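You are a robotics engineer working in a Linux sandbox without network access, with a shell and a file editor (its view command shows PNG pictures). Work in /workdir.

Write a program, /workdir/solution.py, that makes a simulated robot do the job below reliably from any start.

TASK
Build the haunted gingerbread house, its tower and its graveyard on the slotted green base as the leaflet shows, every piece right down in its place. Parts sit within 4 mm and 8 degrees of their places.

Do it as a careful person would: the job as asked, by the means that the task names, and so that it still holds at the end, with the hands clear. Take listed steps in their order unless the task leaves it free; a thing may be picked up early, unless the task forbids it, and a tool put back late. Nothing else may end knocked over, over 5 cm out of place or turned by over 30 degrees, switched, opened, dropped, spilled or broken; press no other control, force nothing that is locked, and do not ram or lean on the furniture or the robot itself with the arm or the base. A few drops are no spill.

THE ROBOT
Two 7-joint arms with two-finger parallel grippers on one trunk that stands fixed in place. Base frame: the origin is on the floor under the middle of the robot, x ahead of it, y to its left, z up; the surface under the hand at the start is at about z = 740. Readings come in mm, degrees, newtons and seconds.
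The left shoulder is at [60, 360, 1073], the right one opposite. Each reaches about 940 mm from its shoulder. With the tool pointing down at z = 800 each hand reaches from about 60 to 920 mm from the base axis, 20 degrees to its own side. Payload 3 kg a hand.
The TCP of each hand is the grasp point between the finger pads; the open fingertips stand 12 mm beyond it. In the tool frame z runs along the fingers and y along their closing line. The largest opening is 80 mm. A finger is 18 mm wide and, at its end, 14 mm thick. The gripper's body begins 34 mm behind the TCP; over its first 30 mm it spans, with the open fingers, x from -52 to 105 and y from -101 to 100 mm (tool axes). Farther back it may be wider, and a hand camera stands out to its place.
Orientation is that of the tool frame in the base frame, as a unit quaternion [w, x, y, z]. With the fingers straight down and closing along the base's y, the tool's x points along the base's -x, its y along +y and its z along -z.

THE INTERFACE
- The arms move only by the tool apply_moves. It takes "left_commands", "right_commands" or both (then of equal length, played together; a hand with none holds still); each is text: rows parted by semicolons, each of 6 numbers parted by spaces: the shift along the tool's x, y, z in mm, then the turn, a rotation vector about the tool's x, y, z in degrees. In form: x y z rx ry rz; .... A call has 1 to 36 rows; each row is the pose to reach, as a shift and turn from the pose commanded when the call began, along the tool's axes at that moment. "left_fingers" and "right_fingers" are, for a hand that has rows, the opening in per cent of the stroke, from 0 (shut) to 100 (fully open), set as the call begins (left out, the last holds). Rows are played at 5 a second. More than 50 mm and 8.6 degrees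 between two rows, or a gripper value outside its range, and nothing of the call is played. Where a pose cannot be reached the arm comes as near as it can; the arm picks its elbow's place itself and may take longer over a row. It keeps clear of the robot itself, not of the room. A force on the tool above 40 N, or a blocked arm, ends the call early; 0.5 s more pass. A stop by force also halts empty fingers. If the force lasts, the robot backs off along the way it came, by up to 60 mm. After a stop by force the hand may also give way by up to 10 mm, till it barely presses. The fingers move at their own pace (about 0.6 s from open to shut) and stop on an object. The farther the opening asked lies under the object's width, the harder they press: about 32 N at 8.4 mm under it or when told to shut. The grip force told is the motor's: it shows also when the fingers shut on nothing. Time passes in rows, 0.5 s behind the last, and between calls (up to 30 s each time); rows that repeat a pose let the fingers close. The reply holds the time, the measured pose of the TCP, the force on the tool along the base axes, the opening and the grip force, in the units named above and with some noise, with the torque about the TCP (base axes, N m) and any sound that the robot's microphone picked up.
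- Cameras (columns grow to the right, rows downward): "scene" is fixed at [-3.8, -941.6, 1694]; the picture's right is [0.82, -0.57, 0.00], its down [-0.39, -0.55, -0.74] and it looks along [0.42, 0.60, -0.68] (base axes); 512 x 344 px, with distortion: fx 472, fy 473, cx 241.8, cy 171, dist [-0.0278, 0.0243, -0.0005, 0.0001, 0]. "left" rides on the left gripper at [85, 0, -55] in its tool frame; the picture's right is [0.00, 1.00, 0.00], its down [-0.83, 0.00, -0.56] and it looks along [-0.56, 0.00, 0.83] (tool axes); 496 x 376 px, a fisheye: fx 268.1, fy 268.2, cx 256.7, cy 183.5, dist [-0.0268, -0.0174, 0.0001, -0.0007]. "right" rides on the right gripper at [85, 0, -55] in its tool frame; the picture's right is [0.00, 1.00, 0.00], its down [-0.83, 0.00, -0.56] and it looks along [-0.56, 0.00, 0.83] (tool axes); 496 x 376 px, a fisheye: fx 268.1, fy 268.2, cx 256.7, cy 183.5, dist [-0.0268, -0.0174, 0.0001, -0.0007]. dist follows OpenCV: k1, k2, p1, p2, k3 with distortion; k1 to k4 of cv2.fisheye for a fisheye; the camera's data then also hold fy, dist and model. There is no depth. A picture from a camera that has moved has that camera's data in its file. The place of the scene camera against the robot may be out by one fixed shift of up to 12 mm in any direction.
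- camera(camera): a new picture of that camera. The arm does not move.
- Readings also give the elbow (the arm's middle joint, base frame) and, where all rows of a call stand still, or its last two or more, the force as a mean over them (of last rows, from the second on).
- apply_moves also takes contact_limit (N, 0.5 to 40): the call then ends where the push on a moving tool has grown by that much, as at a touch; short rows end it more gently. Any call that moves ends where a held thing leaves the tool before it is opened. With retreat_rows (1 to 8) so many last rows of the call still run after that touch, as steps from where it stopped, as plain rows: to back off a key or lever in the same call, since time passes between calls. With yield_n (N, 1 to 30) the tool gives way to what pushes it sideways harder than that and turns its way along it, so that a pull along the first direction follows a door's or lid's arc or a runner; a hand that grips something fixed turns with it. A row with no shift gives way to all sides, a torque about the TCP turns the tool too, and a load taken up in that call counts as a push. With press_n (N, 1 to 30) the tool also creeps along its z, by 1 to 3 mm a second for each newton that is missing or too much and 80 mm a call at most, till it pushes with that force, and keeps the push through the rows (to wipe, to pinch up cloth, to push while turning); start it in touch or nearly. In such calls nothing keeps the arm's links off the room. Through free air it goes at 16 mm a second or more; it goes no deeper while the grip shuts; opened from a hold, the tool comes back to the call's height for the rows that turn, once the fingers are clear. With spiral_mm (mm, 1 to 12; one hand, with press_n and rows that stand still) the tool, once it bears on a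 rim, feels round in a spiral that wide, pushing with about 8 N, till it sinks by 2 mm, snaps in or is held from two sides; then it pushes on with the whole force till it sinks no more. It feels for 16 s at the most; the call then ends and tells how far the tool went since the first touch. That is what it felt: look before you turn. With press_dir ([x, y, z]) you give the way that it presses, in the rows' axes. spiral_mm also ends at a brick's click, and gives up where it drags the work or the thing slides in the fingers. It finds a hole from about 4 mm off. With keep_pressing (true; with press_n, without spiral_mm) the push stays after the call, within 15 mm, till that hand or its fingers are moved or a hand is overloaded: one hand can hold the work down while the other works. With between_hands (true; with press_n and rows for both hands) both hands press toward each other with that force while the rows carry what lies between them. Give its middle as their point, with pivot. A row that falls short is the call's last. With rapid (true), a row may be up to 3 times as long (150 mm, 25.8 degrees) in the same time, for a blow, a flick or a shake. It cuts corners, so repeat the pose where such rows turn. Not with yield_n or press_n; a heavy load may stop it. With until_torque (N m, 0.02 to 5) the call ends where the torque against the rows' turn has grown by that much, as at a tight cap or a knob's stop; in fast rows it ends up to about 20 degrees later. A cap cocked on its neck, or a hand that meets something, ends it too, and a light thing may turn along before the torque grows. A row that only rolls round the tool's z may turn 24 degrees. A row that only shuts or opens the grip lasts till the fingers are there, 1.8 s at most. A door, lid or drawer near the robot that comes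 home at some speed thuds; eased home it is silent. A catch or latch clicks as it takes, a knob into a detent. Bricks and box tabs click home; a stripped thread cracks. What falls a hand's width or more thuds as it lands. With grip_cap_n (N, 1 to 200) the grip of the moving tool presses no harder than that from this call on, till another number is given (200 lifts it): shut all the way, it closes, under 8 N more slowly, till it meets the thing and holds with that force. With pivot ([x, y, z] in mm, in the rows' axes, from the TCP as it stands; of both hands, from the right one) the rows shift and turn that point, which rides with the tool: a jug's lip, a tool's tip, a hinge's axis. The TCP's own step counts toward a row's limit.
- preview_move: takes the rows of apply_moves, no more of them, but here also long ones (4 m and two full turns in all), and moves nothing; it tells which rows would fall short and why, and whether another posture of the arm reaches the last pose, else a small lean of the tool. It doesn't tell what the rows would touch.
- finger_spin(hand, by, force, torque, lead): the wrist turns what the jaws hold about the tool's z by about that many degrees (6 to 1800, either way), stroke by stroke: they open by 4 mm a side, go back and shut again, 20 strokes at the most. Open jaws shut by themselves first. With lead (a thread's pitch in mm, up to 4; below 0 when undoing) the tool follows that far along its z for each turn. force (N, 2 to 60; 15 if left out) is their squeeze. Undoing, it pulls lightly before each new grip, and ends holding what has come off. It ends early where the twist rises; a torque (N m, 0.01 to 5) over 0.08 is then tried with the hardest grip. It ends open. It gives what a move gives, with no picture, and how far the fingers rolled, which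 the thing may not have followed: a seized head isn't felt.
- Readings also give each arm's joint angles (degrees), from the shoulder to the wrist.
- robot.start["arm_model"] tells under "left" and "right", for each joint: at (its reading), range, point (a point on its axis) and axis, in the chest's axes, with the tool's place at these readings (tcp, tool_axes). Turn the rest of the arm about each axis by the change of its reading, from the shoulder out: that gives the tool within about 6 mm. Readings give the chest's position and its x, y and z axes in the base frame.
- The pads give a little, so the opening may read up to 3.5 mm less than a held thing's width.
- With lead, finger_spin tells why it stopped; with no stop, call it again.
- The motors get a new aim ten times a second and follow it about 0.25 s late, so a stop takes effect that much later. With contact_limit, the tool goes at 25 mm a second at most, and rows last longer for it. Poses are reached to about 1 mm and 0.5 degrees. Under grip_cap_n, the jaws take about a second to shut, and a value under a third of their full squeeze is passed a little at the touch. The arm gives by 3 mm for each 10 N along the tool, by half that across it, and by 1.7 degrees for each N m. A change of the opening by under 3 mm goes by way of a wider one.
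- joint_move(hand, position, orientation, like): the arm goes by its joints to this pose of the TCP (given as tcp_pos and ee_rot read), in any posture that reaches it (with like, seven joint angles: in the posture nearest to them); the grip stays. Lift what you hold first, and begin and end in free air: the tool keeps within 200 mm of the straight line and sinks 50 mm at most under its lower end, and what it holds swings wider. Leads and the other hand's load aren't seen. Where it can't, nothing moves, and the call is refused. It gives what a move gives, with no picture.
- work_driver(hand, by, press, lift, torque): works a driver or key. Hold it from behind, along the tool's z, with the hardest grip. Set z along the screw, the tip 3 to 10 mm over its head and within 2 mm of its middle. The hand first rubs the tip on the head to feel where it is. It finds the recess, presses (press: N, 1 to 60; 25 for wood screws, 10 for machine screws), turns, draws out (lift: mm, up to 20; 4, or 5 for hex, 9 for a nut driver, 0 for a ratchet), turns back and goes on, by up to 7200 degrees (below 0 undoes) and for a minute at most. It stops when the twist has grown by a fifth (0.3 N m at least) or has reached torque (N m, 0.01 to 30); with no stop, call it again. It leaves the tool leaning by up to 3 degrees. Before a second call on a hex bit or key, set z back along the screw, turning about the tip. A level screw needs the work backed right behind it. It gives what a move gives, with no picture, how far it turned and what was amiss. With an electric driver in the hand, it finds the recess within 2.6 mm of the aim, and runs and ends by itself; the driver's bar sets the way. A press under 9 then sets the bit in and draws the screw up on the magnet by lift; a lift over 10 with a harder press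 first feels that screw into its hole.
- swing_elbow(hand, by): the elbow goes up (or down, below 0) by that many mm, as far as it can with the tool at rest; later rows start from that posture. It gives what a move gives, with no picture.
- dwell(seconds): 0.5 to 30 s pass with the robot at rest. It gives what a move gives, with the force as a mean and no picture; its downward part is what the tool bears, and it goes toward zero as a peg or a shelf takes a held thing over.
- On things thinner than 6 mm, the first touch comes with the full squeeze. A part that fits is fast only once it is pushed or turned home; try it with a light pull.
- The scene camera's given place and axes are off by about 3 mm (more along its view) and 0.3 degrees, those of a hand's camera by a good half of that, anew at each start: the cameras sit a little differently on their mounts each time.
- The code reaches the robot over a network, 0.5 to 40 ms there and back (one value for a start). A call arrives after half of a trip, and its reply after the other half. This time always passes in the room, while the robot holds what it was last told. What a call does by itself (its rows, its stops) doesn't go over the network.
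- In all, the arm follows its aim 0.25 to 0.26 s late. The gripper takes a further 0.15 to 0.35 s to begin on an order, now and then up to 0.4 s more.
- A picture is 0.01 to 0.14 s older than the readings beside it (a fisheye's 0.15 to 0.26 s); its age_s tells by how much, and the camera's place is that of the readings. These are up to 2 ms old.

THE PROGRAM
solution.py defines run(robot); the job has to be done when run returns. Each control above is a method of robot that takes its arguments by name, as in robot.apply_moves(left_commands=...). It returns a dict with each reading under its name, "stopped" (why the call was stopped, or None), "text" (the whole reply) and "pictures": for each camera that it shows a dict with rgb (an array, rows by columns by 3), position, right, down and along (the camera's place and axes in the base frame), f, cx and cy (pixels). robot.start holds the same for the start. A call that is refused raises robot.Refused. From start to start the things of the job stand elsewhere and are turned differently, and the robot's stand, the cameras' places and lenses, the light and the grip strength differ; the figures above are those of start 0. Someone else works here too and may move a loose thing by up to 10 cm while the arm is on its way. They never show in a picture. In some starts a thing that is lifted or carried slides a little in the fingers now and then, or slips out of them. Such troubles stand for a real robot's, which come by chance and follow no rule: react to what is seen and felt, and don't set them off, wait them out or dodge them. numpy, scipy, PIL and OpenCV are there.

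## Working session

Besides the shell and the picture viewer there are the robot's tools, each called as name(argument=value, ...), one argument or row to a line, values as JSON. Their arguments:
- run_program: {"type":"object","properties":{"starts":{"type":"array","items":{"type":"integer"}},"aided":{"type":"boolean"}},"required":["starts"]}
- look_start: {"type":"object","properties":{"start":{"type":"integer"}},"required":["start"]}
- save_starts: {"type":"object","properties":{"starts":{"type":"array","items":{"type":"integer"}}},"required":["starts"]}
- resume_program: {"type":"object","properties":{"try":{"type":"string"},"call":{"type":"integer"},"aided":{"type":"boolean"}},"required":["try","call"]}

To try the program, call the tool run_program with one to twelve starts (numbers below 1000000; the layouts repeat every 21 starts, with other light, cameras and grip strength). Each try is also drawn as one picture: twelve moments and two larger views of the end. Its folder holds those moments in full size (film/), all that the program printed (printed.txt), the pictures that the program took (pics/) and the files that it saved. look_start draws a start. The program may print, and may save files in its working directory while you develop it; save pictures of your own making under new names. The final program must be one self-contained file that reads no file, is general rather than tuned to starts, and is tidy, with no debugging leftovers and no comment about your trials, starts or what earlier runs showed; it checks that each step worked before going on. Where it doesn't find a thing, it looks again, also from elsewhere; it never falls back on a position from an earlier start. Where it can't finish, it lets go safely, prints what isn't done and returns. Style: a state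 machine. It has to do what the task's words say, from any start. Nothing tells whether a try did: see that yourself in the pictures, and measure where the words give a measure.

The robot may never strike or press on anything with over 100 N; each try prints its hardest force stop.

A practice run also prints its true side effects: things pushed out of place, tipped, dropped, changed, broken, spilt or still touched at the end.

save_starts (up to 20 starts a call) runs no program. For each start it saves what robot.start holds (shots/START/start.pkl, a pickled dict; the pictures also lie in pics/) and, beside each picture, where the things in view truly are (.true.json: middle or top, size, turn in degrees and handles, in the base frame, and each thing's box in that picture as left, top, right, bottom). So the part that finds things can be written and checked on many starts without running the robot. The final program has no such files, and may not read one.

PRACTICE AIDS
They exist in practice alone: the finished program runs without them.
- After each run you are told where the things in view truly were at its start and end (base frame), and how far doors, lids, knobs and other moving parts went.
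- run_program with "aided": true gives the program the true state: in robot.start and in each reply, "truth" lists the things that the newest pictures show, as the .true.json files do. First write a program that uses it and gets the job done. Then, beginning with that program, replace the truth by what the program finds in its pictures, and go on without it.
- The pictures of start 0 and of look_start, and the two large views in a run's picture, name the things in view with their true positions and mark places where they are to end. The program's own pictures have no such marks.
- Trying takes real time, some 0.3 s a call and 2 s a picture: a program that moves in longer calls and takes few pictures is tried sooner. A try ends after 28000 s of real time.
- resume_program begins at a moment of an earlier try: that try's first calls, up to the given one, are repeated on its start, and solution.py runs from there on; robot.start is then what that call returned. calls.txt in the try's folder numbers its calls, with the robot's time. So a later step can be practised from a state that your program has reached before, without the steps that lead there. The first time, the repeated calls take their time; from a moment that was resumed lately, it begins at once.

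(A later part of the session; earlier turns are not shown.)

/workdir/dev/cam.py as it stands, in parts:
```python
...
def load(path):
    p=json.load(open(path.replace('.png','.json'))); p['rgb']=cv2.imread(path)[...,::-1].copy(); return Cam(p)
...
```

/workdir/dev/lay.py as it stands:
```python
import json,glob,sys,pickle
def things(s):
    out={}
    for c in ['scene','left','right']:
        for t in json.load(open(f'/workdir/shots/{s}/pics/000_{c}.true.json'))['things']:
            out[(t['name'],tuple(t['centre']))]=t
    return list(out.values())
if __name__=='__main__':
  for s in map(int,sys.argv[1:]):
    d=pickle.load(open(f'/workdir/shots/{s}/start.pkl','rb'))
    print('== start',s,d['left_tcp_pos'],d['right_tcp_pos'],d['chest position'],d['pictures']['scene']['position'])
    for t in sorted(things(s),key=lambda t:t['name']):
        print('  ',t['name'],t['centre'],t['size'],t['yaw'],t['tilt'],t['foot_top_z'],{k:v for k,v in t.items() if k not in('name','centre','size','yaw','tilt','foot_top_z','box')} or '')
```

View /workdir/dev/a.png

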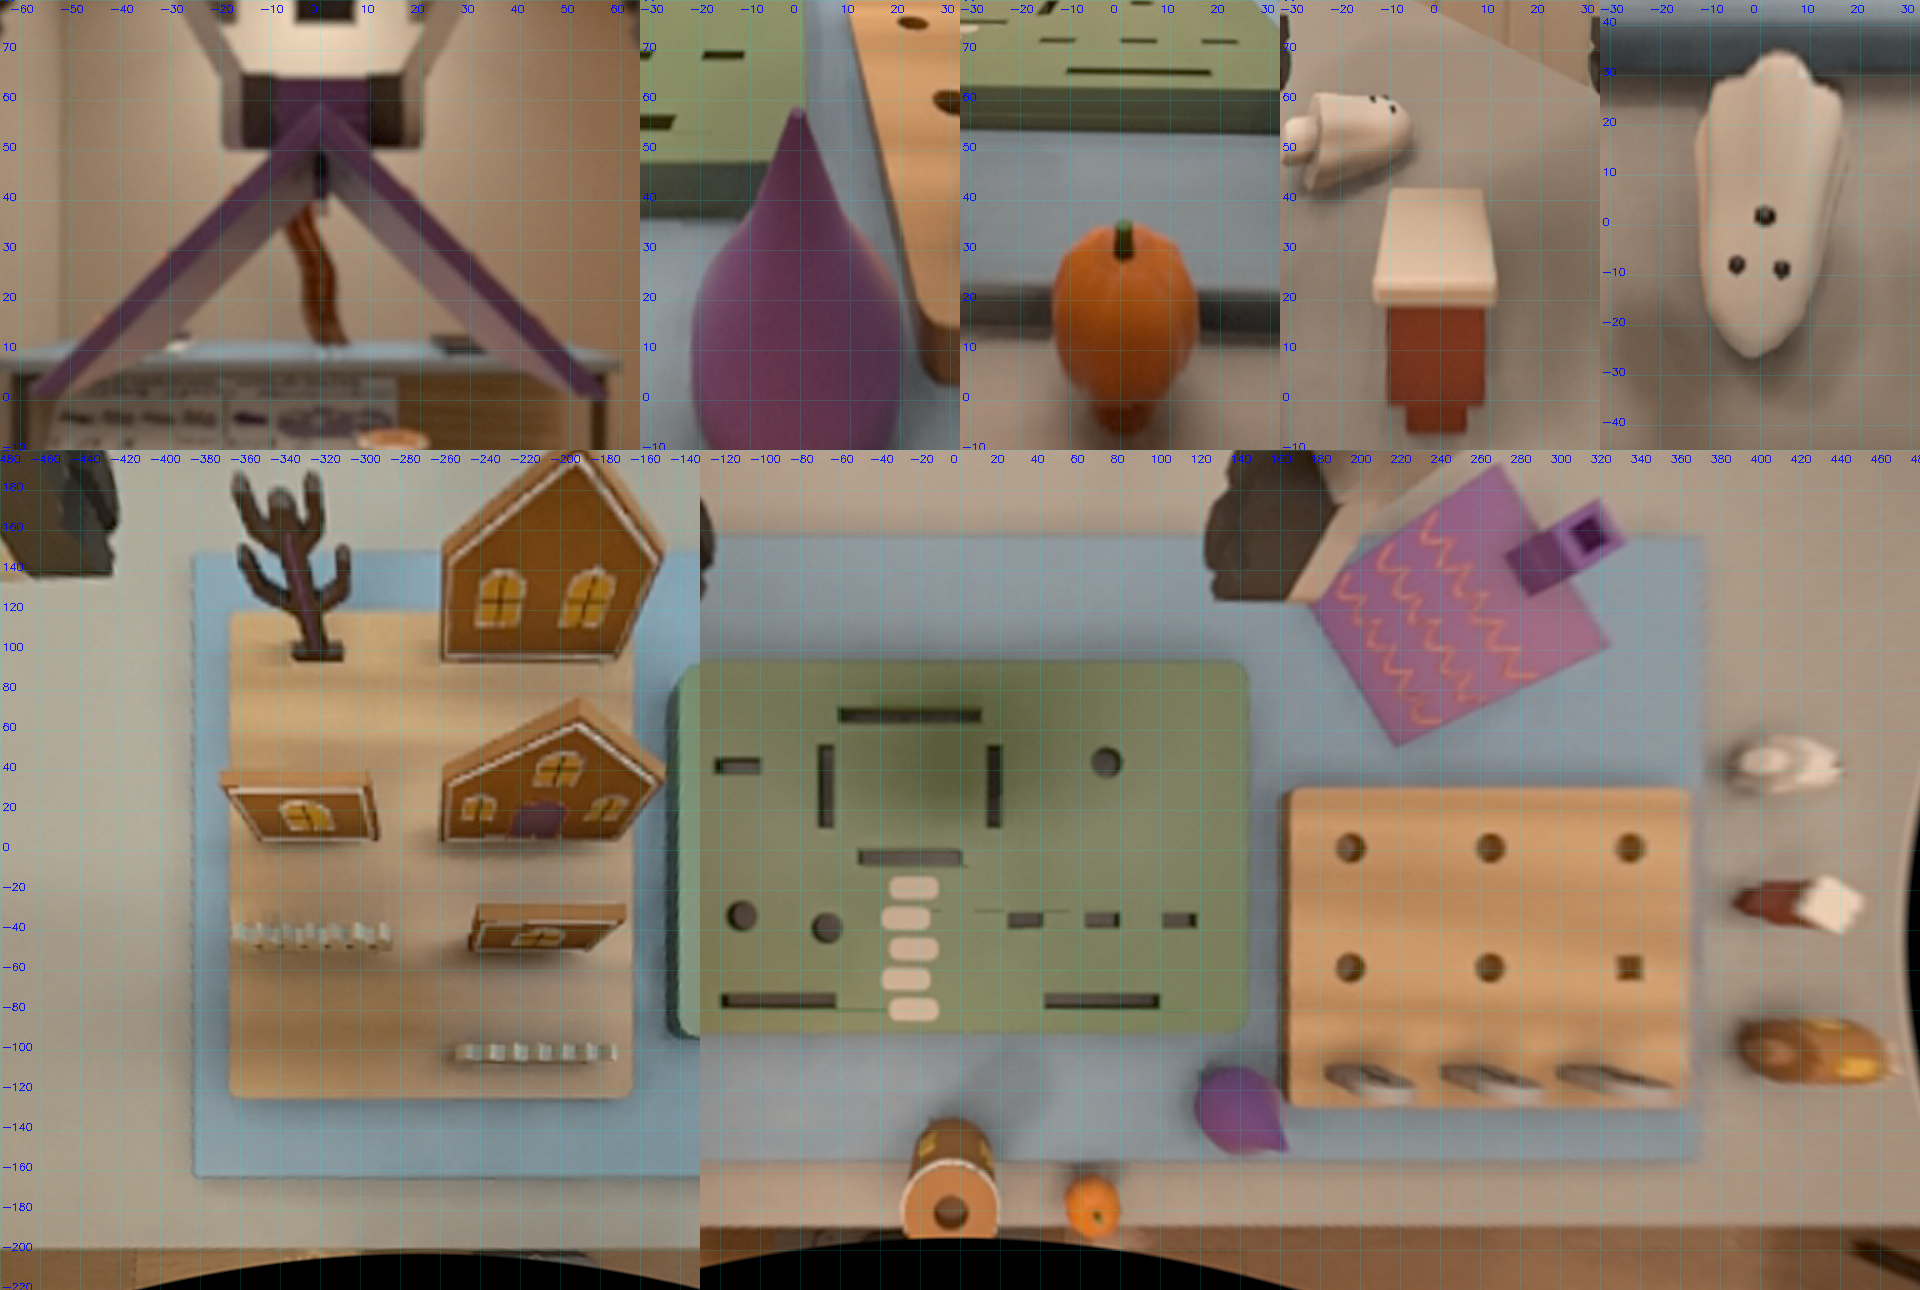

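```bash
cd /workdir && mkdir -p dev/src
cat > dev/src/10_geom.py <<'E'
"""Builds the haunted gingerbread house on its slotted base, in the order of the leaflet.

Every part is modelled as a few convex solids. The models are fitted to the hand cameras'
pictures, grasps are chosen against them, and a state machine (class Builder) takes each part
from where it is seen to its place. Lengths are in mm, angles in degrees, poses are 4x4 matrices.
"""
from dataclasses import dataclass, field
from enum import Enum, auto
from itertools import product

import cv2
import numpy as np
from scipy.spatial import ConvexHull
from scipy.spatial.transform import Rotation

# ----------------------------------------------------------------------------------------------
# Geometry
# ----------------------------------------------------------------------------------------------

UP = np.array([0.0, 0.0, 1.0])


def pose_of(place=(0, 0, 0), rotation=np.eye(3)):
    pose = np.eye(4)
    pose[:3, :3], pose[:3, 3] = rotation, place
    return pose


def shift(x=0.0, y=0.0, z=0.0):
    return pose_of((x, y, z))


def turn(x=0.0, y=0.0, z=0.0):
    """The turn by a rotation vector, as a pose."""
    return pose_of(rotation=Rotation.from_rotvec([x, y, z], degrees=True).as_matrix())


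def inverse(pose):
    return np.linalg.inv(pose)


def carry(pose, points):
    """The points, given in the frame of the pose, in the frame outside it."""
    return points @ pose[:3, :3].T + pose[:3, 3]


def unit(vectors):
    return vectors / np.maximum(np.linalg.norm(vectors, axis=-1, keepdims=True), 1e-9)


def dot(a, b):
    return (a * b).sum(-1)


def rotation_vector(rotation):
    return Rotation.from_matrix(rotation).as_rotvec(degrees=True)


def angle_between(a, b):
    return np.degrees(np.arccos(np.clip(dot(unit(a), unit(b)), -1, 1)))


def yaw_of(pose):
    return np.degrees(np.arctan2(pose[1, 0], pose[0, 0]))


def apart(a, b):
    """The distance and the angle between two poses."""
    return np.linalg.norm(a[:3, 3] - b[:3, 3]), np.linalg.norm(rotation_vector(a[:3, :3].T @ b[:3, :3]))


def along_line(a, b, spacing):
    """Points spread evenly between a and b, and the length that each stands for."""
    length = np.linalg.norm(b - a)
    count = max(1, round(length / spacing))
    return a + np.outer((np.arange(count) + 0.5) / count, b - a), length / count


# A point on an edge: its direction, the normals of the two faces, and the way into the material.
EDGE = np.dtype([("at", float, 3), ("along", float, 3), ("one", float, 3), ("other", float, 3),
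                 ("inward", float, 3), ("length", float), ("colour", int)])
# A point on a face.
SPOT = np.dtype([("at", float, 3), ("normal", float, 3), ("area", float), ("colour", int)])


def edge_points(a, b, one, other, inward, colour, spacing):
    points, length = along_line(a, b, spacing)
    return [(p, unit(b - a), one, other, unit(inward), length, colour) for p in points]


class Solid:
    """A convex piece of one colour."""

    def __init__(self, corners, colour, spacing=3.5):
        hull = ConvexHull(np.array(corners, float))
        self.colour, self.corners = colour, hull.points[hull.vertices]
        self.planes = np.unique(hull.equations.round(4), axis=0)
        edges, spots = [], []
        for i, triangle in enumerate(hull.simplices):
            normal = hull.equations[i, :3]
            for k, j in enumerate(hull.neighbors[i]):
                beside = hull.equations[j, :3]
                if j > i and normal @ beside < 0.9999:
                    a, b = hull.points[np.delete(triangle, k)]
                    edges += edge_points(a, b, normal, beside, -normal - beside, colour, spacing)
            a, b, c = hull.points[triangle]
            area = np.linalg.norm(np.cross(b - a, c - a)) / 2
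            count = max(1, round(area / (1.6 * spacing) ** 2))
            for n in range(count):
                u, v = np.sqrt((n + 0.5) / count), (0.5 + 0.618 * n) % 1
                spots.append((a + u * (b - a + v * (c - b)), normal, area / count, colour))
        self.edges, self.spots = np.array(edges, EDGE), np.array(spots, SPOT)

    def outside(self, points):
        """How far the points lie outside the solid (below zero: inside)."""
        return (points @ self.planes[:, :3].T + self.planes[:, 3]).max(-1)

    def entry(self, eye, rays):
        """How far each ray from the eye runs until it enters the solid (inf if it misses)."""
        slope = rays @ self.planes[:, :3].T
        reach = -(self.planes[:, :3] @ eye + self.planes[:, 3]) / np.where(slope == 0, 1e-12, slope)
        enter = np.where(slope < 0, reach, 0).max(1)
        return np.where(enter < np.where(slope >= 0, reach, np.inf).min(1), enter, np.inf)


def block(x, y, z, colour, spacing=3.5):
    return Solid(list(product(x, y, z)), colour, spacing)


def square(width, z, colour):
    return block((-width / 2, width / 2), (-width / 2, width / 2), z, colour)


def plate(outline, thickness, colour):
    """A flat piece with this outline in x and z."""
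    return Solid([(x, y, z) for x, z in outline for y in (-thickness / 2, thickness / 2)], colour)


def circle(radius, count=20):
    angles = np.linspace(0, 2 * np.pi, count, endpoint=False)
    return radius * np.column_stack([np.cos(angles), np.sin(angles)])


def lathe(profile, colour):
    """A round piece about z with this profile of radius and height."""
    return Solid([(x, y, z) for radius, z in profile for x, y in circle(radius)], colour)


def rectangle(width, depth):
    return np.array([(-1, -1), (1, -1), (1, 1), (-1, 1)]) * (width / 2, depth / 2)


def rim(outline, middle, colour, hollow=False, spacing=6.0):
    """The edge points of a level outline, with the colour inside it or, if hollow, around it."""
    corners = np.column_stack([outline, np.zeros(len(outline))]) + middle
    edges = []
    for a, b in zip(corners, np.roll(corners, -1, 0)):
        inward = np.cross(UP, b - a) * (-1 if hollow else 1)
        edges += edge_points(a, b, UP, -UP, inward, colour, spacing)
    return np.array(edges, EDGE)


class Shape:
    """Convex solids that move as one. Its picture is told by their edges, or by the rims given."""

    def __init__(self, solids, rims=None):
        self.solids = solids
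        self.corners = np.concatenate([s.corners for s in solids])
        self.middle = (self.corners.min(0) + self.corners.max(0)) / 2
        self.radius = np.linalg.norm(self.corners - self.middle, axis=1).max()
        edges, spots = np.concatenate([s.edges for s in solids]), np.concatenate([s.spots for s in solids])
        self.spots = spots[self.outside(spots["at"] + 0.3 * spots["normal"]) > 0]
        self.edges = edges if rims is None else np.concatenate(rims)
        self.skin = np.concatenate([self.corners, edges["at"], self.spots["at"]])

    def outside(self, points):
        return np.min([s.outside(points) for s in self.solids], axis=0)

    def entry(self, pose, eye, rays):
        """How far each ray runs until it meets the shape at this pose."""
        eye, rays = carry(inverse(pose), eye), rays @ pose[:3, :3]
        reach = np.full(len(rays), np.inf)
        near = np.linalg.norm(np.cross(rays, self.middle - eye), axis=1) < self.radius
        if near.any():
            reach[near] = np.min([s.entry(eye, rays[near]) for s in self.solids], axis=0)
        return reach

    def outline(self, pose, eye):
        """The edge points that the eye sees against something else: places, outward ways, records."""
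        eye, edges = carry(inverse(pose), eye), self.edges
        sight = unit(edges["at"] - eye)
        keep = dot(sight, edges["one"]) * dot(sight, edges["other"]) < 0
        edges, sight = edges[keep], sight[keep]
        outward = np.cross(sight, edges["along"])
        edges["length"] *= np.linalg.norm(outward, axis=1)
        outward = -unit(outward) * np.sign(dot(outward, edges["inward"]))[:, None]
        flat = dot(edges["one"], edges["other"]) < -0.999
        beside, reach = unit(edges["at"] + 0.7 * outward - eye), np.linalg.norm(edges["at"] - eye, axis=1)
        keep = np.ones(len(edges), bool)
        for solid in self.solids:
            met = solid.entry(eye, beside)
            hidden = np.where(edges["colour"] == solid.colour, met < np.inf, met < reach + 1)
            keep &= np.where(flat, met > reach - 6, ~hidden)
        return carry(pose, edges["at"][keep]), outward[keep] @ pose[:3, :3].T, edges[keep]


E
cat > dev/src/20_kit.py <<'E'
# ----------------------------------------------------------------------------------------------
# The kit. A part's frame has z up and its origin where the part's tab or peg meets its body.
# ----------------------------------------------------------------------------------------------

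(GREY, BLUE, WOOD, GREEN, PAPER, BISCUIT, PURPLE, ORANGE, SUGAR, BRICK, STONE, LIQUORICE, YELLOW,
 BLACK) = range(14)

TABLE_Z, RACK_Z, BASE_Z = 740.0, 764.5, 768.0
PEG, PANEL, PLAY = 9.5, 7.0, 1.0
PAD_Z = 4.0


@dataclass
class Grasp:
    """A way to hold a part: the tool's pose in the part's frame. Grasps that the part's symmetry
    turns into each other share a family."""
    tool: np.ndarray
    width: float
    cost: float
    family: tuple


@dataclass
class Kind:
    """A sort of part. holds: (pad middle, slant of the closing line, headings of that line,
    width, cost). turns: in how many headings it looks the same. rests: tilts at which it lies."""
    name: str
    shape: Shape
    holds: list
    turns: int = 2
    rests: tuple = (0,)
    peg: str = ""
    marks: tuple = ()
    grasps: list = field(default_factory=list)


ACROSS, ALONG, SQUARE, ROUND = (0, 180), (90, 270), (0, 90, 180, 270), tuple(range(0, 360, 15))


def tab(length, colour):
    return block((-length / 2, length / 2), (-PANEL / 2, PANEL / 2), (-PEG, 0), colour)


def round_peg(colour):
    return lathe([(6.0, -PEG), (6.9, 1 - PEG), (6.9, 0)], colour)


def face_holds(*places):
    """Holds across a panel's thickness at these (x, z, cost) and at their mirror images."""
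    return [((side * x, 0, z), 0, ACROSS, PANEL, cost) for x, z, cost in places for side in {1, -1 if x else 1}]


def gable(name, tab_length):
    wall = plate([(-45, 0), (45, 0), (45, 59.5), (0, 104.5), (-45, 59.5)], PANEL, BISCUIT)
    holds = face_holds((0, 84, 0), (0, 91, 0.3), (12, 76, 0.1), (23, 65, 0.2), (34, 52, 0.4), (34, 32, 0.8))
    return Kind(name, Shape([wall, tab(tab_length, BISCUIT)]), holds)


def side_wall():
    wall = block((-30.5, 30.5), (-PANEL / 2, PANEL / 2), (0, 58), BISCUIT)
    holds = face_holds((0, 47, 0), (0, 53, 0.4), (20, 48, 0.3), (23, 53, 0.8))
    holds += [((0, 0, 47), 0, ALONG, 61, 0.3), ((0, 0, 53), 0, ALONG, 61, 0.6), ((0, 0, 32), 0, ALONG, 61, 0.4)]
    return Kind("side wall", Shape([wall, tab(40, BISCUIT)]), holds)


def fence():
    solids = [tab(56, STONE), block((-36.5, 36.5), (-PANEL / 2, PANEL / 2), (0, 7), STONE),
              block((-36.5, 36.5), (-PANEL / 2, PANEL / 2), (14.5, 19), STONE)]
    solids += [plate([(x - 3.5, 7), (x + 3.5, 7), (x + 3.5, 23), (x, 28.5), (x - 3.5, 23)], PANEL, STONE)
               for x in range(-33, 34, 11)]
    holds = face_holds((0, 14, 0), (0, 20, 0.3), (11, 16, 0.2), (22, 16, 0.4), (27.5, 19, 0.8))
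    return Kind("fence", Shape(solids), holds + [((0, 0, 15), 0, ALONG, 73, 1.5)])


def gravestone():
    head = [(x, 22 + z) for x, z in circle(13, 16) if z > -1] + [(-13, 0), (13, 0)]
    holds = face_holds((0, 20, 0), (0, 27, 0.2), (6, 23, 0.3), (8, 27, 0.6))
    holds += [((0, 0, 18), 0, ALONG, 26, 0.2), ((0, 0, 25), 0, ALONG, 26, 0.5)]
    holds += [((0, 0, 22), slant, ALONG, 27.5, 1.5) for slant in (-25, 25)]
    return Kind("gravestone", Shape([plate(head, PANEL, STONE), tab(16, STONE)]), holds)


def tree():
    solids = [tab(21.5, LIQUORICE), block((-12.5, 12.5), (-PANEL / 2, PANEL / 2), (0, 6), LIQUORICE),
              plate([(-5, 6), (5, 6), (4.2, 79), (0, 82), (-4.2, 79)], PANEL, LIQUORICE)]
    for side in (-1, 1):
        for a, b, radius in (((0, 32), (18, 44), 3), ((18, 44), (20, 58), 3),
                             ((0, 62), (12, 73), 2.6), ((12, 73), (13.5, 87), 2.6)):
            ends = [(side * (x + u), z + v) for x, z in (a, b) for u, v in circle(radius, 8)]
            solids.append(plate(ends, PANEL, LIQUORICE))
    holds = face_holds((0, 68, 0), (0, 75, 0.3), (0, 58, 0.3))
    holds += [((0, 0, 81), 0, ALONG, 32, 1.0), ((0, 0, 55), 0, ALONG, 46, 0.8)]
    return Kind("tree", Shape(solids), holds)


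def roof():
    slopes = [plate([(0, 51.3), (0, 58.6), (side * 58, 3.6), (side * 54.4, 0)], 92, PURPLE) for side in (-1, 1)]
    solids = slopes + [square(22, (48, 73), PURPLE)]
    return Kind("roof", Shape(solids), [((0, 0, 68), 0, ACROSS, 22, 0.2), ((0, 0, 71), 0, ACROSS, 22, 0.4),
                                        ((0, 0, 63), 0, ALONG, 22, 0), ((0, 0, 67), 0, ALONG, 22, 0.2)])


def drum(name, radius, height, window_z):
    body = lathe([(radius, 0), (radius, height)], BISCUIT)
    holds = [((0, 0, height - drop), 0, ROUND, 2 * radius, cost) for drop, cost in ((22, 0), (13, 0.1), (6, 0.5))]
    windows = [(carry(turn(z=heading), np.array([0, -radius, window_z])), YELLOW) for heading in (0, 120, 240)]
    return Kind(name, Shape([body, round_peg(BISCUIT)]), holds, 3, (0, 90), "round", windows)


def spire():
    solids = [lathe([(20, 0), (21, 5), (19.5, 11), (15, 18), (10.5, 25)], PURPLE),
              lathe([(10.5, 25), (5, 36), (0.8, 48.5)], PURPLE), round_peg(PURPLE)]
    holds = [((0, 0, 7), 0, ROUND, 42, 0), ((0, 0, 12), 0, ROUND, 42, 0.2)]
    return Kind("spire", Shape(solids), holds, len(ROUND), (0, 31, 116), "round")


def chimney():
    solids = [square(12, (-PEG, 0), BRICK), square(18, (0, 19.5), BRICK), square(22, (19.5, 24.5), SUGAR)]
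    holds = [((0, 0, 17), 0, SQUARE, 22, 0), ((0, 0, 22), 0, SQUARE, 22, 0.2)]
    return Kind("chimney", Shape(solids), holds, 4, (0, 84, 180), "square")


def pumpkin():
    solids = [lathe([(7, 0), (12, 3), (14.5, 9), (14.5, 12), (12, 18), (6, 21)], ORANGE), round_peg(ORANGE),
              square(3.5, (21, 26), LIQUORICE)]
    holds = [((0, 0, 12), 0, ROUND, 29, 0), ((0, 0, 15), 0, ROUND, 29, 0.3)]
    return Kind("pumpkin", Shape(solids), holds, len(ROUND), (0, 60, 130), "round")


def ghost():
    body = lathe([(14, 0), (13.2, 12), (11.5, 26), (9, 34), (5, 40), (1, 42)], SUGAR)
    holds = [((0, 0, 13), 0, ROUND, 27.5, 0), ((0, 0, 20), 0, ROUND, 26.5, 0.2), ((0, 0, 27), 0, ROUND, 25, 0.6)]
    face = [(np.array(p), BLACK) for p in ((-4, -10, 29), (4, -10, 29), (0, -12, 21))]
    return Kind("ghost", Shape([body, round_peg(SUGAR)]), holds, 1, (0, 96), "round", face)


KINDS = {kind.name: kind for kind in (
    side_wall(), gable("window gable", 70), gable("door gable", 50), roof(), drum("wide drum", 20, 52, 25),
    drum("slim drum", 16, 40, 22), spire(), chimney(), pumpkin(), ghost(), tree(), gravestone(), fence())}


@dataclass
class Place:
    """Where the leaflet puts a part: its pose on the base, or on the part named."""
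    step: int
    kind: str
    pose: np.ndarray
    on: str = "base"
    part: object = None


def leaflet_places():
    return [Place(2, "side wall", shift(-66.5, 30) @ turn(z=90)), Place(2, "side wall", shift(16.5, 30) @ turn(z=90)),
            Place(2, "window gable", shift(-25, 65)), Place(3, "door gable", shift(-25, -5)),
            Place(4, "roof", shift(-25, 30, 53.2)),
            Place(5, "wide drum", shift(72, 42)), Place(5, "slim drum", shift(z=52), "wide drum"),
            Place(6, "spire", shift(z=40), "slim drum"), Place(6, "chimney", shift(z=73), "roof"),
            Place(7, "pumpkin", shift(-66, -40)), Place(7, "ghost", shift(-108, -34)),
            Place(7, "tree", shift(-110, 40)),
            Place(8, "gravestone", shift(32, -36)), Place(8, "gravestone", shift(70, -36)),
            Place(8, "gravestone", shift(108, -36)),
            Place(9, "fence", shift(-90, -76)), Place(9, "fence", shift(70, -76))]


def base_shape():
    """The green base, with its origin in the middle of its top."""
    slots = [(-25, 65, 70, PANEL), (-25, -5, 50, PANEL), (-66.5, 30, PANEL, 40), (16.5, 30, PANEL, 40),
             (-110, 40, 22, PANEL), (32, -36, 16, PANEL), (70, -36, 16, PANEL), (108, -36, 16, PANEL),
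             (-90, -76, 56, PANEL), (70, -76, 56, PANEL)]
    rims = [rim(rectangle(w + PLAY, d + PLAY), (x, y, 0), GREEN, hollow=True) for x, y, w, d in slots]
    rims += [rim(circle(7.5, 10), (x, y, 0), GREEN, hollow=True) for x, y in ((72, 42), (-108, -34), (-66, -40))]
    rims += [rim(rectangle(24, 11), (-25 + 2 * (-1) ** n, -20 - 15 * n, 0.6), GREEN, hollow=True) for n in range(5)]
    rims.append(rim(rectangle(284, 184), (0, 0, 0), GREEN, spacing=10))
    return Shape([block((-142, 142), (-92, 92), (-16, 0), GREEN, 7)], rims)


# The bench is the mat with its two racks; its origin is the mat's middle, level with the racks' tops.
RACK_SLOTS = [("window gable", -215, 100), ("tree", -320, 100), ("door gable", -215, 10), ("side wall", -320, 10),
              ("side wall", -215, -45), ("fence", -320, -45), ("fence", -215, -100),
              ("gravestone", 195, -112), ("gravestone", 253, -112), ("gravestone", 311, -112)]
RACK_HOLES = [("round", 195, 0), ("round", 265, 0), ("round", 335, 0), ("round", 195, -60), ("round", 265, -60),
              ("square", 335, -60)]


def bench_shape():
    slabs = [((-385, 385), (-163, 163), (-24.5, -12.5), BLUE), ((-365, -165), (-125, 120), (-12.5, 0), WOOD),
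             ((165, 365), (-130, 30), (-12.5, 0), WOOD)]
    rims = [rim(rectangle(np.ptp(x), np.ptp(y)), (np.mean(x), np.mean(y), z[1]), colour, spacing=12)
            for x, y, z, colour in slabs]
    rims += [rim(circle(7.5, 10) if peg == "round" else rectangle(13, 13), (x, y, 0), WOOD, hollow=True)
             for peg, x, y in RACK_HOLES]
    return Shape([block(*slab, 9) for slab in slabs], rims)


def leaflet_shape():
    """The leaning sheet, with its origin in the middle of its foot."""
    sheet = [(x, y + thick, z) for x in (-210, 210) for y, z in ((0, 2), (142, 264)) for thick in (0, 3)]
    return Shape([Solid(sheet, PAPER, 9)])


BASE, BENCH, LEAFLET = base_shape(), bench_shape(), leaflet_shape()


E
cat > dev/src/30_arm.py <<'E'
# ----------------------------------------------------------------------------------------------
# The robot's body
# ----------------------------------------------------------------------------------------------

HANDS = ("left", "right")
OTHER = {"left": "right", "right": "left"}
STROKE = 80.0
DOWN = turn(y=180)
# The hand's camera in the tool's frame; its axes are the picture's right, down and line of sight.
LENS = pose_of((85, 0, -55), np.array([[0, 1, 0], [-0.8263, 0, -0.5632], [-0.5632, 0, 0.8263]]).T)

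# Boxes (x, y, z ranges in the tool's frame): a finger, with y counted from its pad, and the hand.
FINGER = [((-9, 9), (0, 13.4), (-4.5, 12.4)), ((-10, 10), (8, 19.5), (-13, -4.5)), ((-10.5, 10.5), (10, 26), (-34, -13))]
PALM = [((-18, 18), (-96, 96), (-42, -34)), ((-22, 22), (-103, 103), (-78, -40)), ((-30, 30), (-103, 103), (-105, -78)),
        ((-52, -22), (-16, 16), (-82, -43)), ((74, 110), (-14, 14), (-80, -45)), ((28, 76), (-6, 6), (-97, -66)),
        ((-45, 45), (-45, 45), (-200, -100)), ((0, 80), (-80, 0), (-150, -105)), ((-8, 8), (-100, -45), (-122, -105))]
PALM_MARGIN = 2.5
CUBE = np.array(list(product((-1, 1), repeat=3)))


def gripper_boxes(gap, least_gap=None):
    """Middles and half sizes of the gripper's boxes, the fingers swept from least_gap to gap."""
    least_gap = gap if least_gap is None else least_gap
    fingers = np.array(FINGER, float)
    fingers[:, 1] += (least_gap / 2, gap / 2)
    boxes = np.concatenate([fingers, fingers * [[1], [-1], [1]], PALM])
    halves = np.abs(boxes[..., 1] - boxes[..., 0]) / 2
    halves[2 * len(FINGER):] += PALM_MARGIN
    return boxes.mean(-1), halves


def box_distance(points, boxes, far=30.0):
    """The least distance from the points to the boxes, up to far (below zero: inside)."""
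    middles, halves = boxes
    near = ((points > (middles - halves).min(0) - far) & (points < (middles + halves).max(0) + far)).all(1)
    if not near.any():
        return far
    beyond = np.abs(points[near, None] - middles) - halves
    deepest = beyond.max(-1).min()
    return deepest if deepest < 0 else min(far, np.sqrt((np.maximum(beyond, 0) ** 2).sum(-1).min()))


def grasps_of(kind):
    """All grasps of a kind: each hold, with the tool leaning about the closing line."""
    if kind.grasps:
        return kind.grasps
    for number, (middle, slant, headings, width, cost) in enumerate(kind.holds):
        for heading, lean in product(headings, range(-90, 91, 10 if len(headings) < 5 else 15)):
            tool = shift(*middle) @ turn(y=slant) @ turn(z=heading) @ turn(y=lean) @ DOWN @ shift(z=-PAD_Z)
            if slant:
                tool = tool @ shift(z=-6)
            if box_distance(carry(inverse(tool), kind.shape.skin), gripper_boxes(width + 3)) > -0.6:
                alike = [turn(z=360 * n / kind.turns) @ tool for n in range(kind.turns)]
                family = min(tuple((pose[:3, 1:] * (20, 20, 1)).round(1).ravel()) for pose in alike)
                kind.grasps.append(Grasp(tool, width, cost, family))
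    return kind.grasps


class Arm:
    """An arm's kinematics, from the robot's own description. Works on many postures at once."""

    def __init__(self, model, chest):
        self.at = np.array(model["at"], float)
        self.low, self.high = np.array(model["range"], float).T
        self.points = carry(chest, np.array(model["point"], float))
        self.axes = unit(np.array(model["axis"], float)) @ chest[:3, :3].T
        tool_axes = Rotation.from_matrix(np.array(model["tool_axes"], float).T).as_matrix()
        self.tool = chest @ pose_of(model["tcp"], tool_axes)
        self.shoulder = self.points[0]
        self.roll_sign = np.sign(self.axes[6] @ self.tool[:3, 2])

    def forward(self, joints):
        """The tool's poses, and a point on each joint's axis with that axis."""
        moved = np.tile(np.eye(4), (len(joints), 1, 1))
        points, axes = [], []
        for point, axis, change in zip(self.points, self.axes, np.radians(joints - self.at).T):
            points.append(moved[:, :3, :3] @ point + moved[:, :3, 3])
            axes.append(moved[:, :3, :3] @ axis)
            cross = np.cross(np.eye(3), axis)
            step = np.tile(np.eye(4), (len(joints), 1, 1))
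            step[:, :3, :3] += np.sin(change)[:, None, None] * cross + (1 - np.cos(change))[:, None, None] * (cross @ cross)
            step[:, :3, 3] = point - step[:, :3, :3] @ point
            moved = moved @ step
        return moved @ self.tool, np.stack(points, 1), np.stack(axes, 1)

    def step_towards(self, joints, goals, ease):
        """One damped step towards the goals that also eases the elbow up. Returns joints and misses."""
        tools, points, axes = self.forward(joints)
        twist = Rotation.from_matrix(goals[:, :3, :3] @ tools[:, :3, :3].transpose(0, 2, 1)).as_rotvec()
        error = np.hstack([(goals[:, :3, 3] - tools[:, :3, 3]) / 300, twist])
        miss = np.linalg.norm(error, axis=1)
        error *= np.minimum(1, 0.4 / np.maximum(miss, 1e-9))[:, None]
        rates = np.concatenate([np.cross(axes, tools[:, None, :3, 3] - points) / 300, axes], 2)
        wish = -ease * np.radians(joints) * (0, 0, 1, 0, 0.3, 0, 0)
        stiffness = rates.transpose(0, 2, 1) @ rates + (1e-4 + 0.05 * miss ** 2)[:, None, None] * np.eye(6)
        wanted = error - (wish[:, None] @ rates)[:, 0]
        change = (rates @ np.linalg.solve(stiffness, wanted[..., None]))[..., 0] + wish
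        joints = joints + np.degrees(np.clip(change, -0.4, 0.4))
        joints[:, :6] = np.clip(joints[:, :6], self.low[:6] + (4, 4, 4, 24, 4, 6), self.high[:6] - 4)
        return joints, 300 * miss

    def solve(self, goals):
        """An elbow-up posture for each goal, and its strain (inf where it is out of reach)."""
        goals = np.array(goals).reshape(-1, 4, 4)
        reach = goals[:, :3, 3] - 200 * goals[:, :3, 2] - self.shoulder
        joints = np.tile([0.0, 25, 0, 105, 0, 50, 0], (len(goals), 1))
        joints[:, 0] = np.degrees(np.arctan2(reach[:, 1], reach[:, 0])) * np.sign(self.axes[0, 2])
        off = self.forward(joints)[0][:, :3, :3].transpose(0, 2, 1) @ goals[:, :3, :3]
        joints[:, 6] = self.roll_sign * np.degrees(np.arctan2(off[:, 1, 0] - off[:, 0, 1], off[:, 0, 0] + off[:, 1, 1]))
        for ease in [0.3] * 14 + [0.0] * 8:
            joints, miss = self.step_towards(joints, goals, ease)
        middle = (self.low[6] + self.high[6]) / 2
        joints[:, 6] = (joints[:, 6] - middle + 180) % 360 - 180 + middle
        return joints, np.where(miss < 0.5, self.strain(joints), np.inf)

    def strain(self, joints):
        """A cost for postures near full stretch, near a straight wrist or near a joint's end."""
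        room = np.minimum(joints - self.low, self.high - joints)
        cost = (np.maximum(0, 62 - joints[:, 3]) / 20) ** 2 + (np.maximum(0, 22 - joints[:, 5]) / 16) ** 2
        cost += ((np.maximum(0, 30 - room) / 20) ** 2 * (1, 1, 1, 0.3, 1, 0, 1)).sum(1) + (joints[:, 4] / 150) ** 2
        return np.where((room[:, 6] > 7) & (joints[:, 3] > 37), cost, np.inf)

    def follow(self, joints, goals):
        """The postures along a path of close poses, from these joints on; None if it loses the path."""
        postures, joints = [], np.array([joints], float)
        for goal in goals:
            for ease in (0.05, 0, 0, 0):
                joints, miss = self.step_towards(joints, goal[None], ease)
            if miss[0] > 4 or not self.low[6] + 2 < joints[0, 6] < self.high[6] - 2:
                return None
            postures.append(joints[0])
        return np.array(postures)

    def balls(self, joints):
        """Balls (x, y, z, radius) that cover the arm, from the upper arm to the wrist."""
        tools, points, _ = self.forward(np.atleast_2d(joints))
        elbow, wrist = points[:, 3], points[:, 4]
        head = tools[:, :3, 3] - 207 * tools[:, :3, 2]
        chain = [((self.shoulder + elbow) / 2, 80), (elbow, 95), (wrist, 68), (head, 55)]
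        chain += [(elbow + share * (wrist - elbow), 72) for share in (0.3, 0.55, 0.8)]
        return np.stack([np.column_stack([middle, np.full(len(tools), radius)]) for middle, radius in chain], 1)


# Balls that cover the hand, for keeping the two arms apart.
HAND_BALLS = np.array([(0, 0, -12, 30), (0, -72, -70, 45), (0, -25, -70, 48), (0, 25, -70, 48), (0, 72, -70, 45),
                       (0, -40, -10, 28), (0, 40, -10, 28), (90, 0, -63, 26), (-35, 0, -62, 30), (0, 0, -140, 55),
                       (45, -45, -128, 40)], float)


def robot_balls(arm, joints, tool):
    return np.vstack([arm.balls(joints)[0], np.column_stack([carry(tool, HAND_BALLS[:, :3]), HAND_BALLS[:, 3]])])


def ball_gap(one, other):
    return (np.linalg.norm(one[:, None, :3] - other[:, :3], axis=2) - one[:, None, 3] - other[:, 3]).min()


E
cat > dev/src/40_world.py <<'E'
# ----------------------------------------------------------------------------------------------
# What is on the table, and how to take hold of it
# ----------------------------------------------------------------------------------------------

@dataclass(eq=False)
class Thing:
    """Something on the table; its pose is None while it has not been seen."""
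    name: str
    shape: Shape
    kind: Kind = None
    pose: np.ndarray = None
    doubt: float = 0.0
    seated: bool = False

    @property
    def middle(self):
        return carry(self.pose, self.shape.middle)


class World:
    def __init__(self):
        self.base, self.bench, self.leaflet = Thing("base", BASE), Thing("bench", BENCH), Thing("leaflet", LEAFLET)
        self.places = leaflet_places()
        self.parts = [Thing(place.kind, KINDS[place.kind].shape, KINDS[place.kind]) for place in self.places]

    def seen(self, *but):
        things = [self.base, self.bench, self.leaflet] + self.parts
        return [thing for thing in things if thing.pose is not None and thing not in but]

    def goal(self, place):
        """The pose that the part of this place is to have, as things stand now."""
        if place.on == "base":
            return self.base.pose @ place.pose
        below = next(other for other in self.places if other.kind == place.on)
        goal = self.goal(below) @ place.pose
        if below.part is not None:
            goal[:2, 3] = (below.part.pose @ place.pose)[:2, 3]
            if place.on == "roof":
                goal = goal @ turn(z=(yaw_of(below.part.pose) - yaw_of(goal) + 45) % 90 - 45)
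        return goal

    def floor(self, points):
        """The height of the table, mat, rack or base under each point."""
        height = np.full(len(points), TABLE_Z)
        for slab in (self.bench, self.base):
            for solid in slab.shape.solids if slab.pose is not None else ():
                local, low, high = carry(inverse(slab.pose), points), solid.corners.min(0), solid.corners.max(0)
                over = ((local[:, :2] > low[:2]) & (local[:, :2] < high[:2])).all(1)
                height[over] = np.maximum(height[over], slab.pose[2, 3] + high[2])
        return height

    def laid_down(self, shape, pose):
        """The pose moved up or down until the shape touches what is under it."""
        corners = carry(pose, shape.corners)
        return shift(z=(self.floor(corners) - corners[:, 2]).max()) @ pose


class Obstacles:
    """The world, less some things, as points to keep the gripper and the arm away from."""

    def __init__(self, world, *but):
        self.world = world
        clouds = [carry(thing.pose, thing.shape.skin) for thing in world.seen(*but)]
        for thing in world.seen(*but):
            if thing.doubt:
                clouds += [carry(thing.pose, thing.shape.skin[::3]) + thing.doubt * way for way in unit(CUBE)]
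        self.points = np.concatenate(clouds)

    def around(self, middle, radius):
        self.points = self.points[np.linalg.norm(self.points - middle, axis=1) < radius]
        return self

    def hand_room(self, tool, boxes):
        """The least distance between the gripper's boxes at this pose and anything else."""
        corners = carry(tool, (boxes[0][:, None] + boxes[1][:, None] * CUBE).reshape(-1, 3))
        lowest = corners[corners[:, 2] < BASE_Z + 30]
        room = (lowest[:, 2] - self.world.floor(lowest)).min() if len(lowest) else 30.0
        if room < 0:
            return room
        return min(room, box_distance((self.points - tool[:3, 3]) @ tool[:3, :3], boxes))

    def ball_room(self, balls):
        """The least distance between these balls and anything else."""
        points = self.points[::4]
        room = (balls[:, 2] - balls[:, 3]).min() - BASE_Z
        for ball in balls[balls[:, 2] - balls[:, 3] < points[:, 2].max() + 30]:
            room = min(room, np.sqrt(((points - ball[:3]) ** 2).sum(1).min()) - ball[3])
        return room


@dataclass
class Stance:
    """A hand at a part: the grasp, the tool's pose, the posture, and how far the fingers open."""
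    grasp: Grasp
    tool: np.ndarray
    joints: np.ndarray
    opening: float
    cost: float


APPROACH, HOVER = 45.0, 22.0


def stances(world, arm, part, pose, picking, families=None):
    """For each family of grasps, the best stance of this arm for picking the part up from this
    pose, or for putting it down there."""
    grasps = [g for g in grasps_of(part.kind) if families is None or g.family in families]
    grasps = [g for g in grasps if pose[2, :3] @ g.tool[:3, 2] < -0.15]
    if not grasps:
        return {}
    tools = np.array([pose @ g.tool for g in grasps])
    joints, strain = arm.solve(tools)
    strain = np.maximum(strain, arm.solve(shift(z=2 * HOVER) @ tools)[1])
    obstacles = Obstacles(world, part).around(pose[:3, 3], 420)
    balls, best = arm.balls(joints), {}
    for index in np.argsort(strain)[:np.isfinite(strain).sum()]:
        grasp, tool = grasps[index], tools[index]
        lean = angle_between(tool[:3, 2], -UP)
        cost = strain[index] + grasp.cost / 2 + (lean / 55) ** 2
        if picking and not part.seated:
            cost += (np.degrees(np.arcsin(abs(tool[2, 1]))) / 12) ** 2
        for slack, price in ((18, 0), (11, 0.4), (7, 1.2)) if picking else ((10, 0), (6, 0.3), (3.5, 0.8)):
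            if cost + price >= getattr(best.get(grasp.family), "cost", np.inf):
                break
            opening = min(STROKE, grasp.width + slack)
            middles, halves = gripper_boxes(opening, grasp.width)
            swept = middles - (0, 0, APPROACH / 2), halves + (0, 0, APPROACH / 2)
            room = obstacles.hand_room(tool, swept)
            for rise in (12, 30, 2 * HOVER):
                if room > 0.5:
                    room = min(room, obstacles.hand_room(shift(z=rise) @ tool, gripper_boxes(grasp.width)))
            if room > 0.5:
                room = min(room, obstacles.ball_room(balls[index]) - 5)
            if room > 0.5:
                total = cost + price + (max(0, 7 - room) / 3.5) ** 2
                if total < getattr(best.get(grasp.family), "cost", np.inf):
                    best[grasp.family] = Stance(grasp, tool, joints[index], opening, total)
            if room > 7 or room < -5:
                break
    return best


E
cat > dev/build.py <<'E'
import glob,sys
src=''.join(open(f).read() for f in sorted(glob.glob('/workdir/dev/src/*.py'))).rstrip()+'\n'
open('/workdir/dev/sol.py','w').write(src)
if len(sys.argv)>1:
    extra=''.join('\n\n'+open(f'/workdir/dev/{a}.py').read() for a in sys.argv[1:] if a!='final')
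    open('/workdir/solution.py','w').write(src+extra)
E
cat > dev/tw.py <<'E'
import sys,pickle,json,time; sys.path.insert(0,'/workdir/dev')
from sol import *
from lay import things
NAMES={'slotted garden base':'base','biscuit tree':'tree','chocolate roof':'roof','wide tower drum':'wide drum','slim tower drum':'slim drum','meringue ghost':'ghost'}
def start(s): return pickle.load(open(f'/workdir/shots/{s}/start.pkl','rb'))
def arms(st):
    chest=pose_of(st['chest position'],np.array(st['chest axes']).T)
    return {h:Arm(st['arm_model'][h],chest) for h in HANDS}
def true_world(s):
    w=World(); T=things(s); free=list(w.parts)
    for t in T:
        n=NAMES.get(t['name'],t['name']); c=t['centre']
        if n=='base': w.base.pose=shift(c[0],c[1],BASE_Z)@turn(z=t['yaw']); continue
        if n=='door gable': w.bench.pose=shift(c[0]-10,c[1]-215,RACK_Z)@turn(z=-90)
        p=next(p for p in free if p.name==n); free.remove(p)
        p.pose=shift(*c)@turn(z=t['yaw'])@turn(x=t['tilt'] if t['tilt']>20 else 0)@shift(*-p.shape.middle)
        p.seated=any(n==r[0] for r in RACK_SLOTS)
        if p.seated: p.pose[2,3]=RACK_Z
    return w
E
cat > dev/feas.py <<'E'
from tw import *
for k in KINDS.values(): print(k.name,len(grasps_of(k)),len({g.family for g in k.grasps}),len(k.shape.skin),np.ptp(k.shape.corners,axis=0).round(1))
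for s in map(int,sys.argv[1:]):
    t0=time.time(); w=true_world(s); A=arms(start(s)); out=[]
    for pl in w.places:
        best=(np.inf,); info=''
        cands=[p for p in w.parts if p.name==pl.kind and not any(q.part is p for q in w.places)]
        goal=w.goal(pl); pk={h:np.inf for h in HANDS}; pt=dict(pk)
        for h in HANDS:
            put=stances(w,A[h],cands[0],goal,False)
            pt[h]=min([v.cost for v in put.values()],default=np.inf)
            for p in cands:
                if p.pose is None: continue
                get=stances(w,A[h],p,p.pose,True)
                pk[h]=min([pk[h]]+[v.cost for v in get.values()])
                for f in get.keys()&put.keys():
                    c=get[f].cost+put[f].cost
                    if c<best[0]: best=(c,h,p,get[f],put[f])
        p=best[2] if best[0]<np.inf else cands[0]
        p.pose=goal; pl.part=p; p.seated=True
        n=pl.kind[:6]
        if best[0]<np.inf: out.append(f"{n}:{best[1][0]}{best[0]:.1f}/w{best[3].grasp.width:.0f}/{angle_between(best[4].tool[:3,2],-UP):.0f}")
        else: out.append(f"**{n}(pk {pk['left']:.1f} {pk['right']:.1f} put {pt['left']:.1f} {pt['right']:.1f})")
    print(s,f'{time.time()-t0:.0f}s',' '.join(out),flush=True)
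E
python3 dev/build.py; cd dev; export OMP_NUM_THREADS=1 OPENBLAS_NUM_THREADS=1; time python3 feas.py 0 3
```

```text
side wall 306 153 526 [61.   7.  67.5]
window gable 238 119 915 [ 90.   7. 114.]
door gable 238 119 880 [ 90.   7. 114.]
roof 118 59 1539 [116.  92.  73.]
wide drum 936 312 977 [40.  40.  61.5]
slim drum 936 312 746 [32.  32.  49.5]
spire 528 22 1113 [42. 42. 58.]
chimney 152 38 288 [22. 22. 34.]
pumpkin 624 26 946 [29.  29.  35.5]
ghost 936 936 994 [28.  28.  51.5]
tree 190 95 1165 [46.   7.  99.1]
gravestone 340 170 245 [26.   7.  44.5]
fence 258 129 928 [73.  7. 38.]
0 59s side w:l0.3/w61/0 side w:l1.5/w7/30 window:l0.0/w7/0 door g:l0.0/w7/0 roof:r0.0/w22/0 wide d:r0.1/w40/0 slim d:r2.7/w32/75 spire:r0.5/w42/15 chimne:r0.0/w22/0 **pumpki(pk inf inf put 2.6 3.5) **ghost(pk inf inf put 0.3 0.4) tree:l0.0/w7/0 graves:l1.3/w26/30 graves:r4.8/w7/60 graves:r0.4/w7/20 fence:l1.7/w73/0 fence:r1.5/w73/0
3 35s side w:l0.3/w61/0 side w:l2.2/w7/30 **window(pk inf inf put 0.0 0.0) door g:l0.3/w7/20 roof:r0.1/w22/10 **wide d(pk inf 1.6 put inf inf) **slim d(pk inf 0.0 put 1.3 2.3) spire:r1.5/w42/30 chimne:r0.1/w22/10 **pumpki(pk inf inf put inf 1.7) **ghost(pk inf inf put 0.3 0.3) **tree(pk 0.5 inf put 0.0 0.0) **graves(pk 3.7 0.0 put inf inf) **graves(pk inf 0.0 put inf inf) **graves(pk inf 0.0 put inf inf) fence:l1.8/w7/30 **fence(pk 0.1 0.2 put inf inf)
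real	1m41.136s
user	1m40.415s
sys	0m0.554s
```

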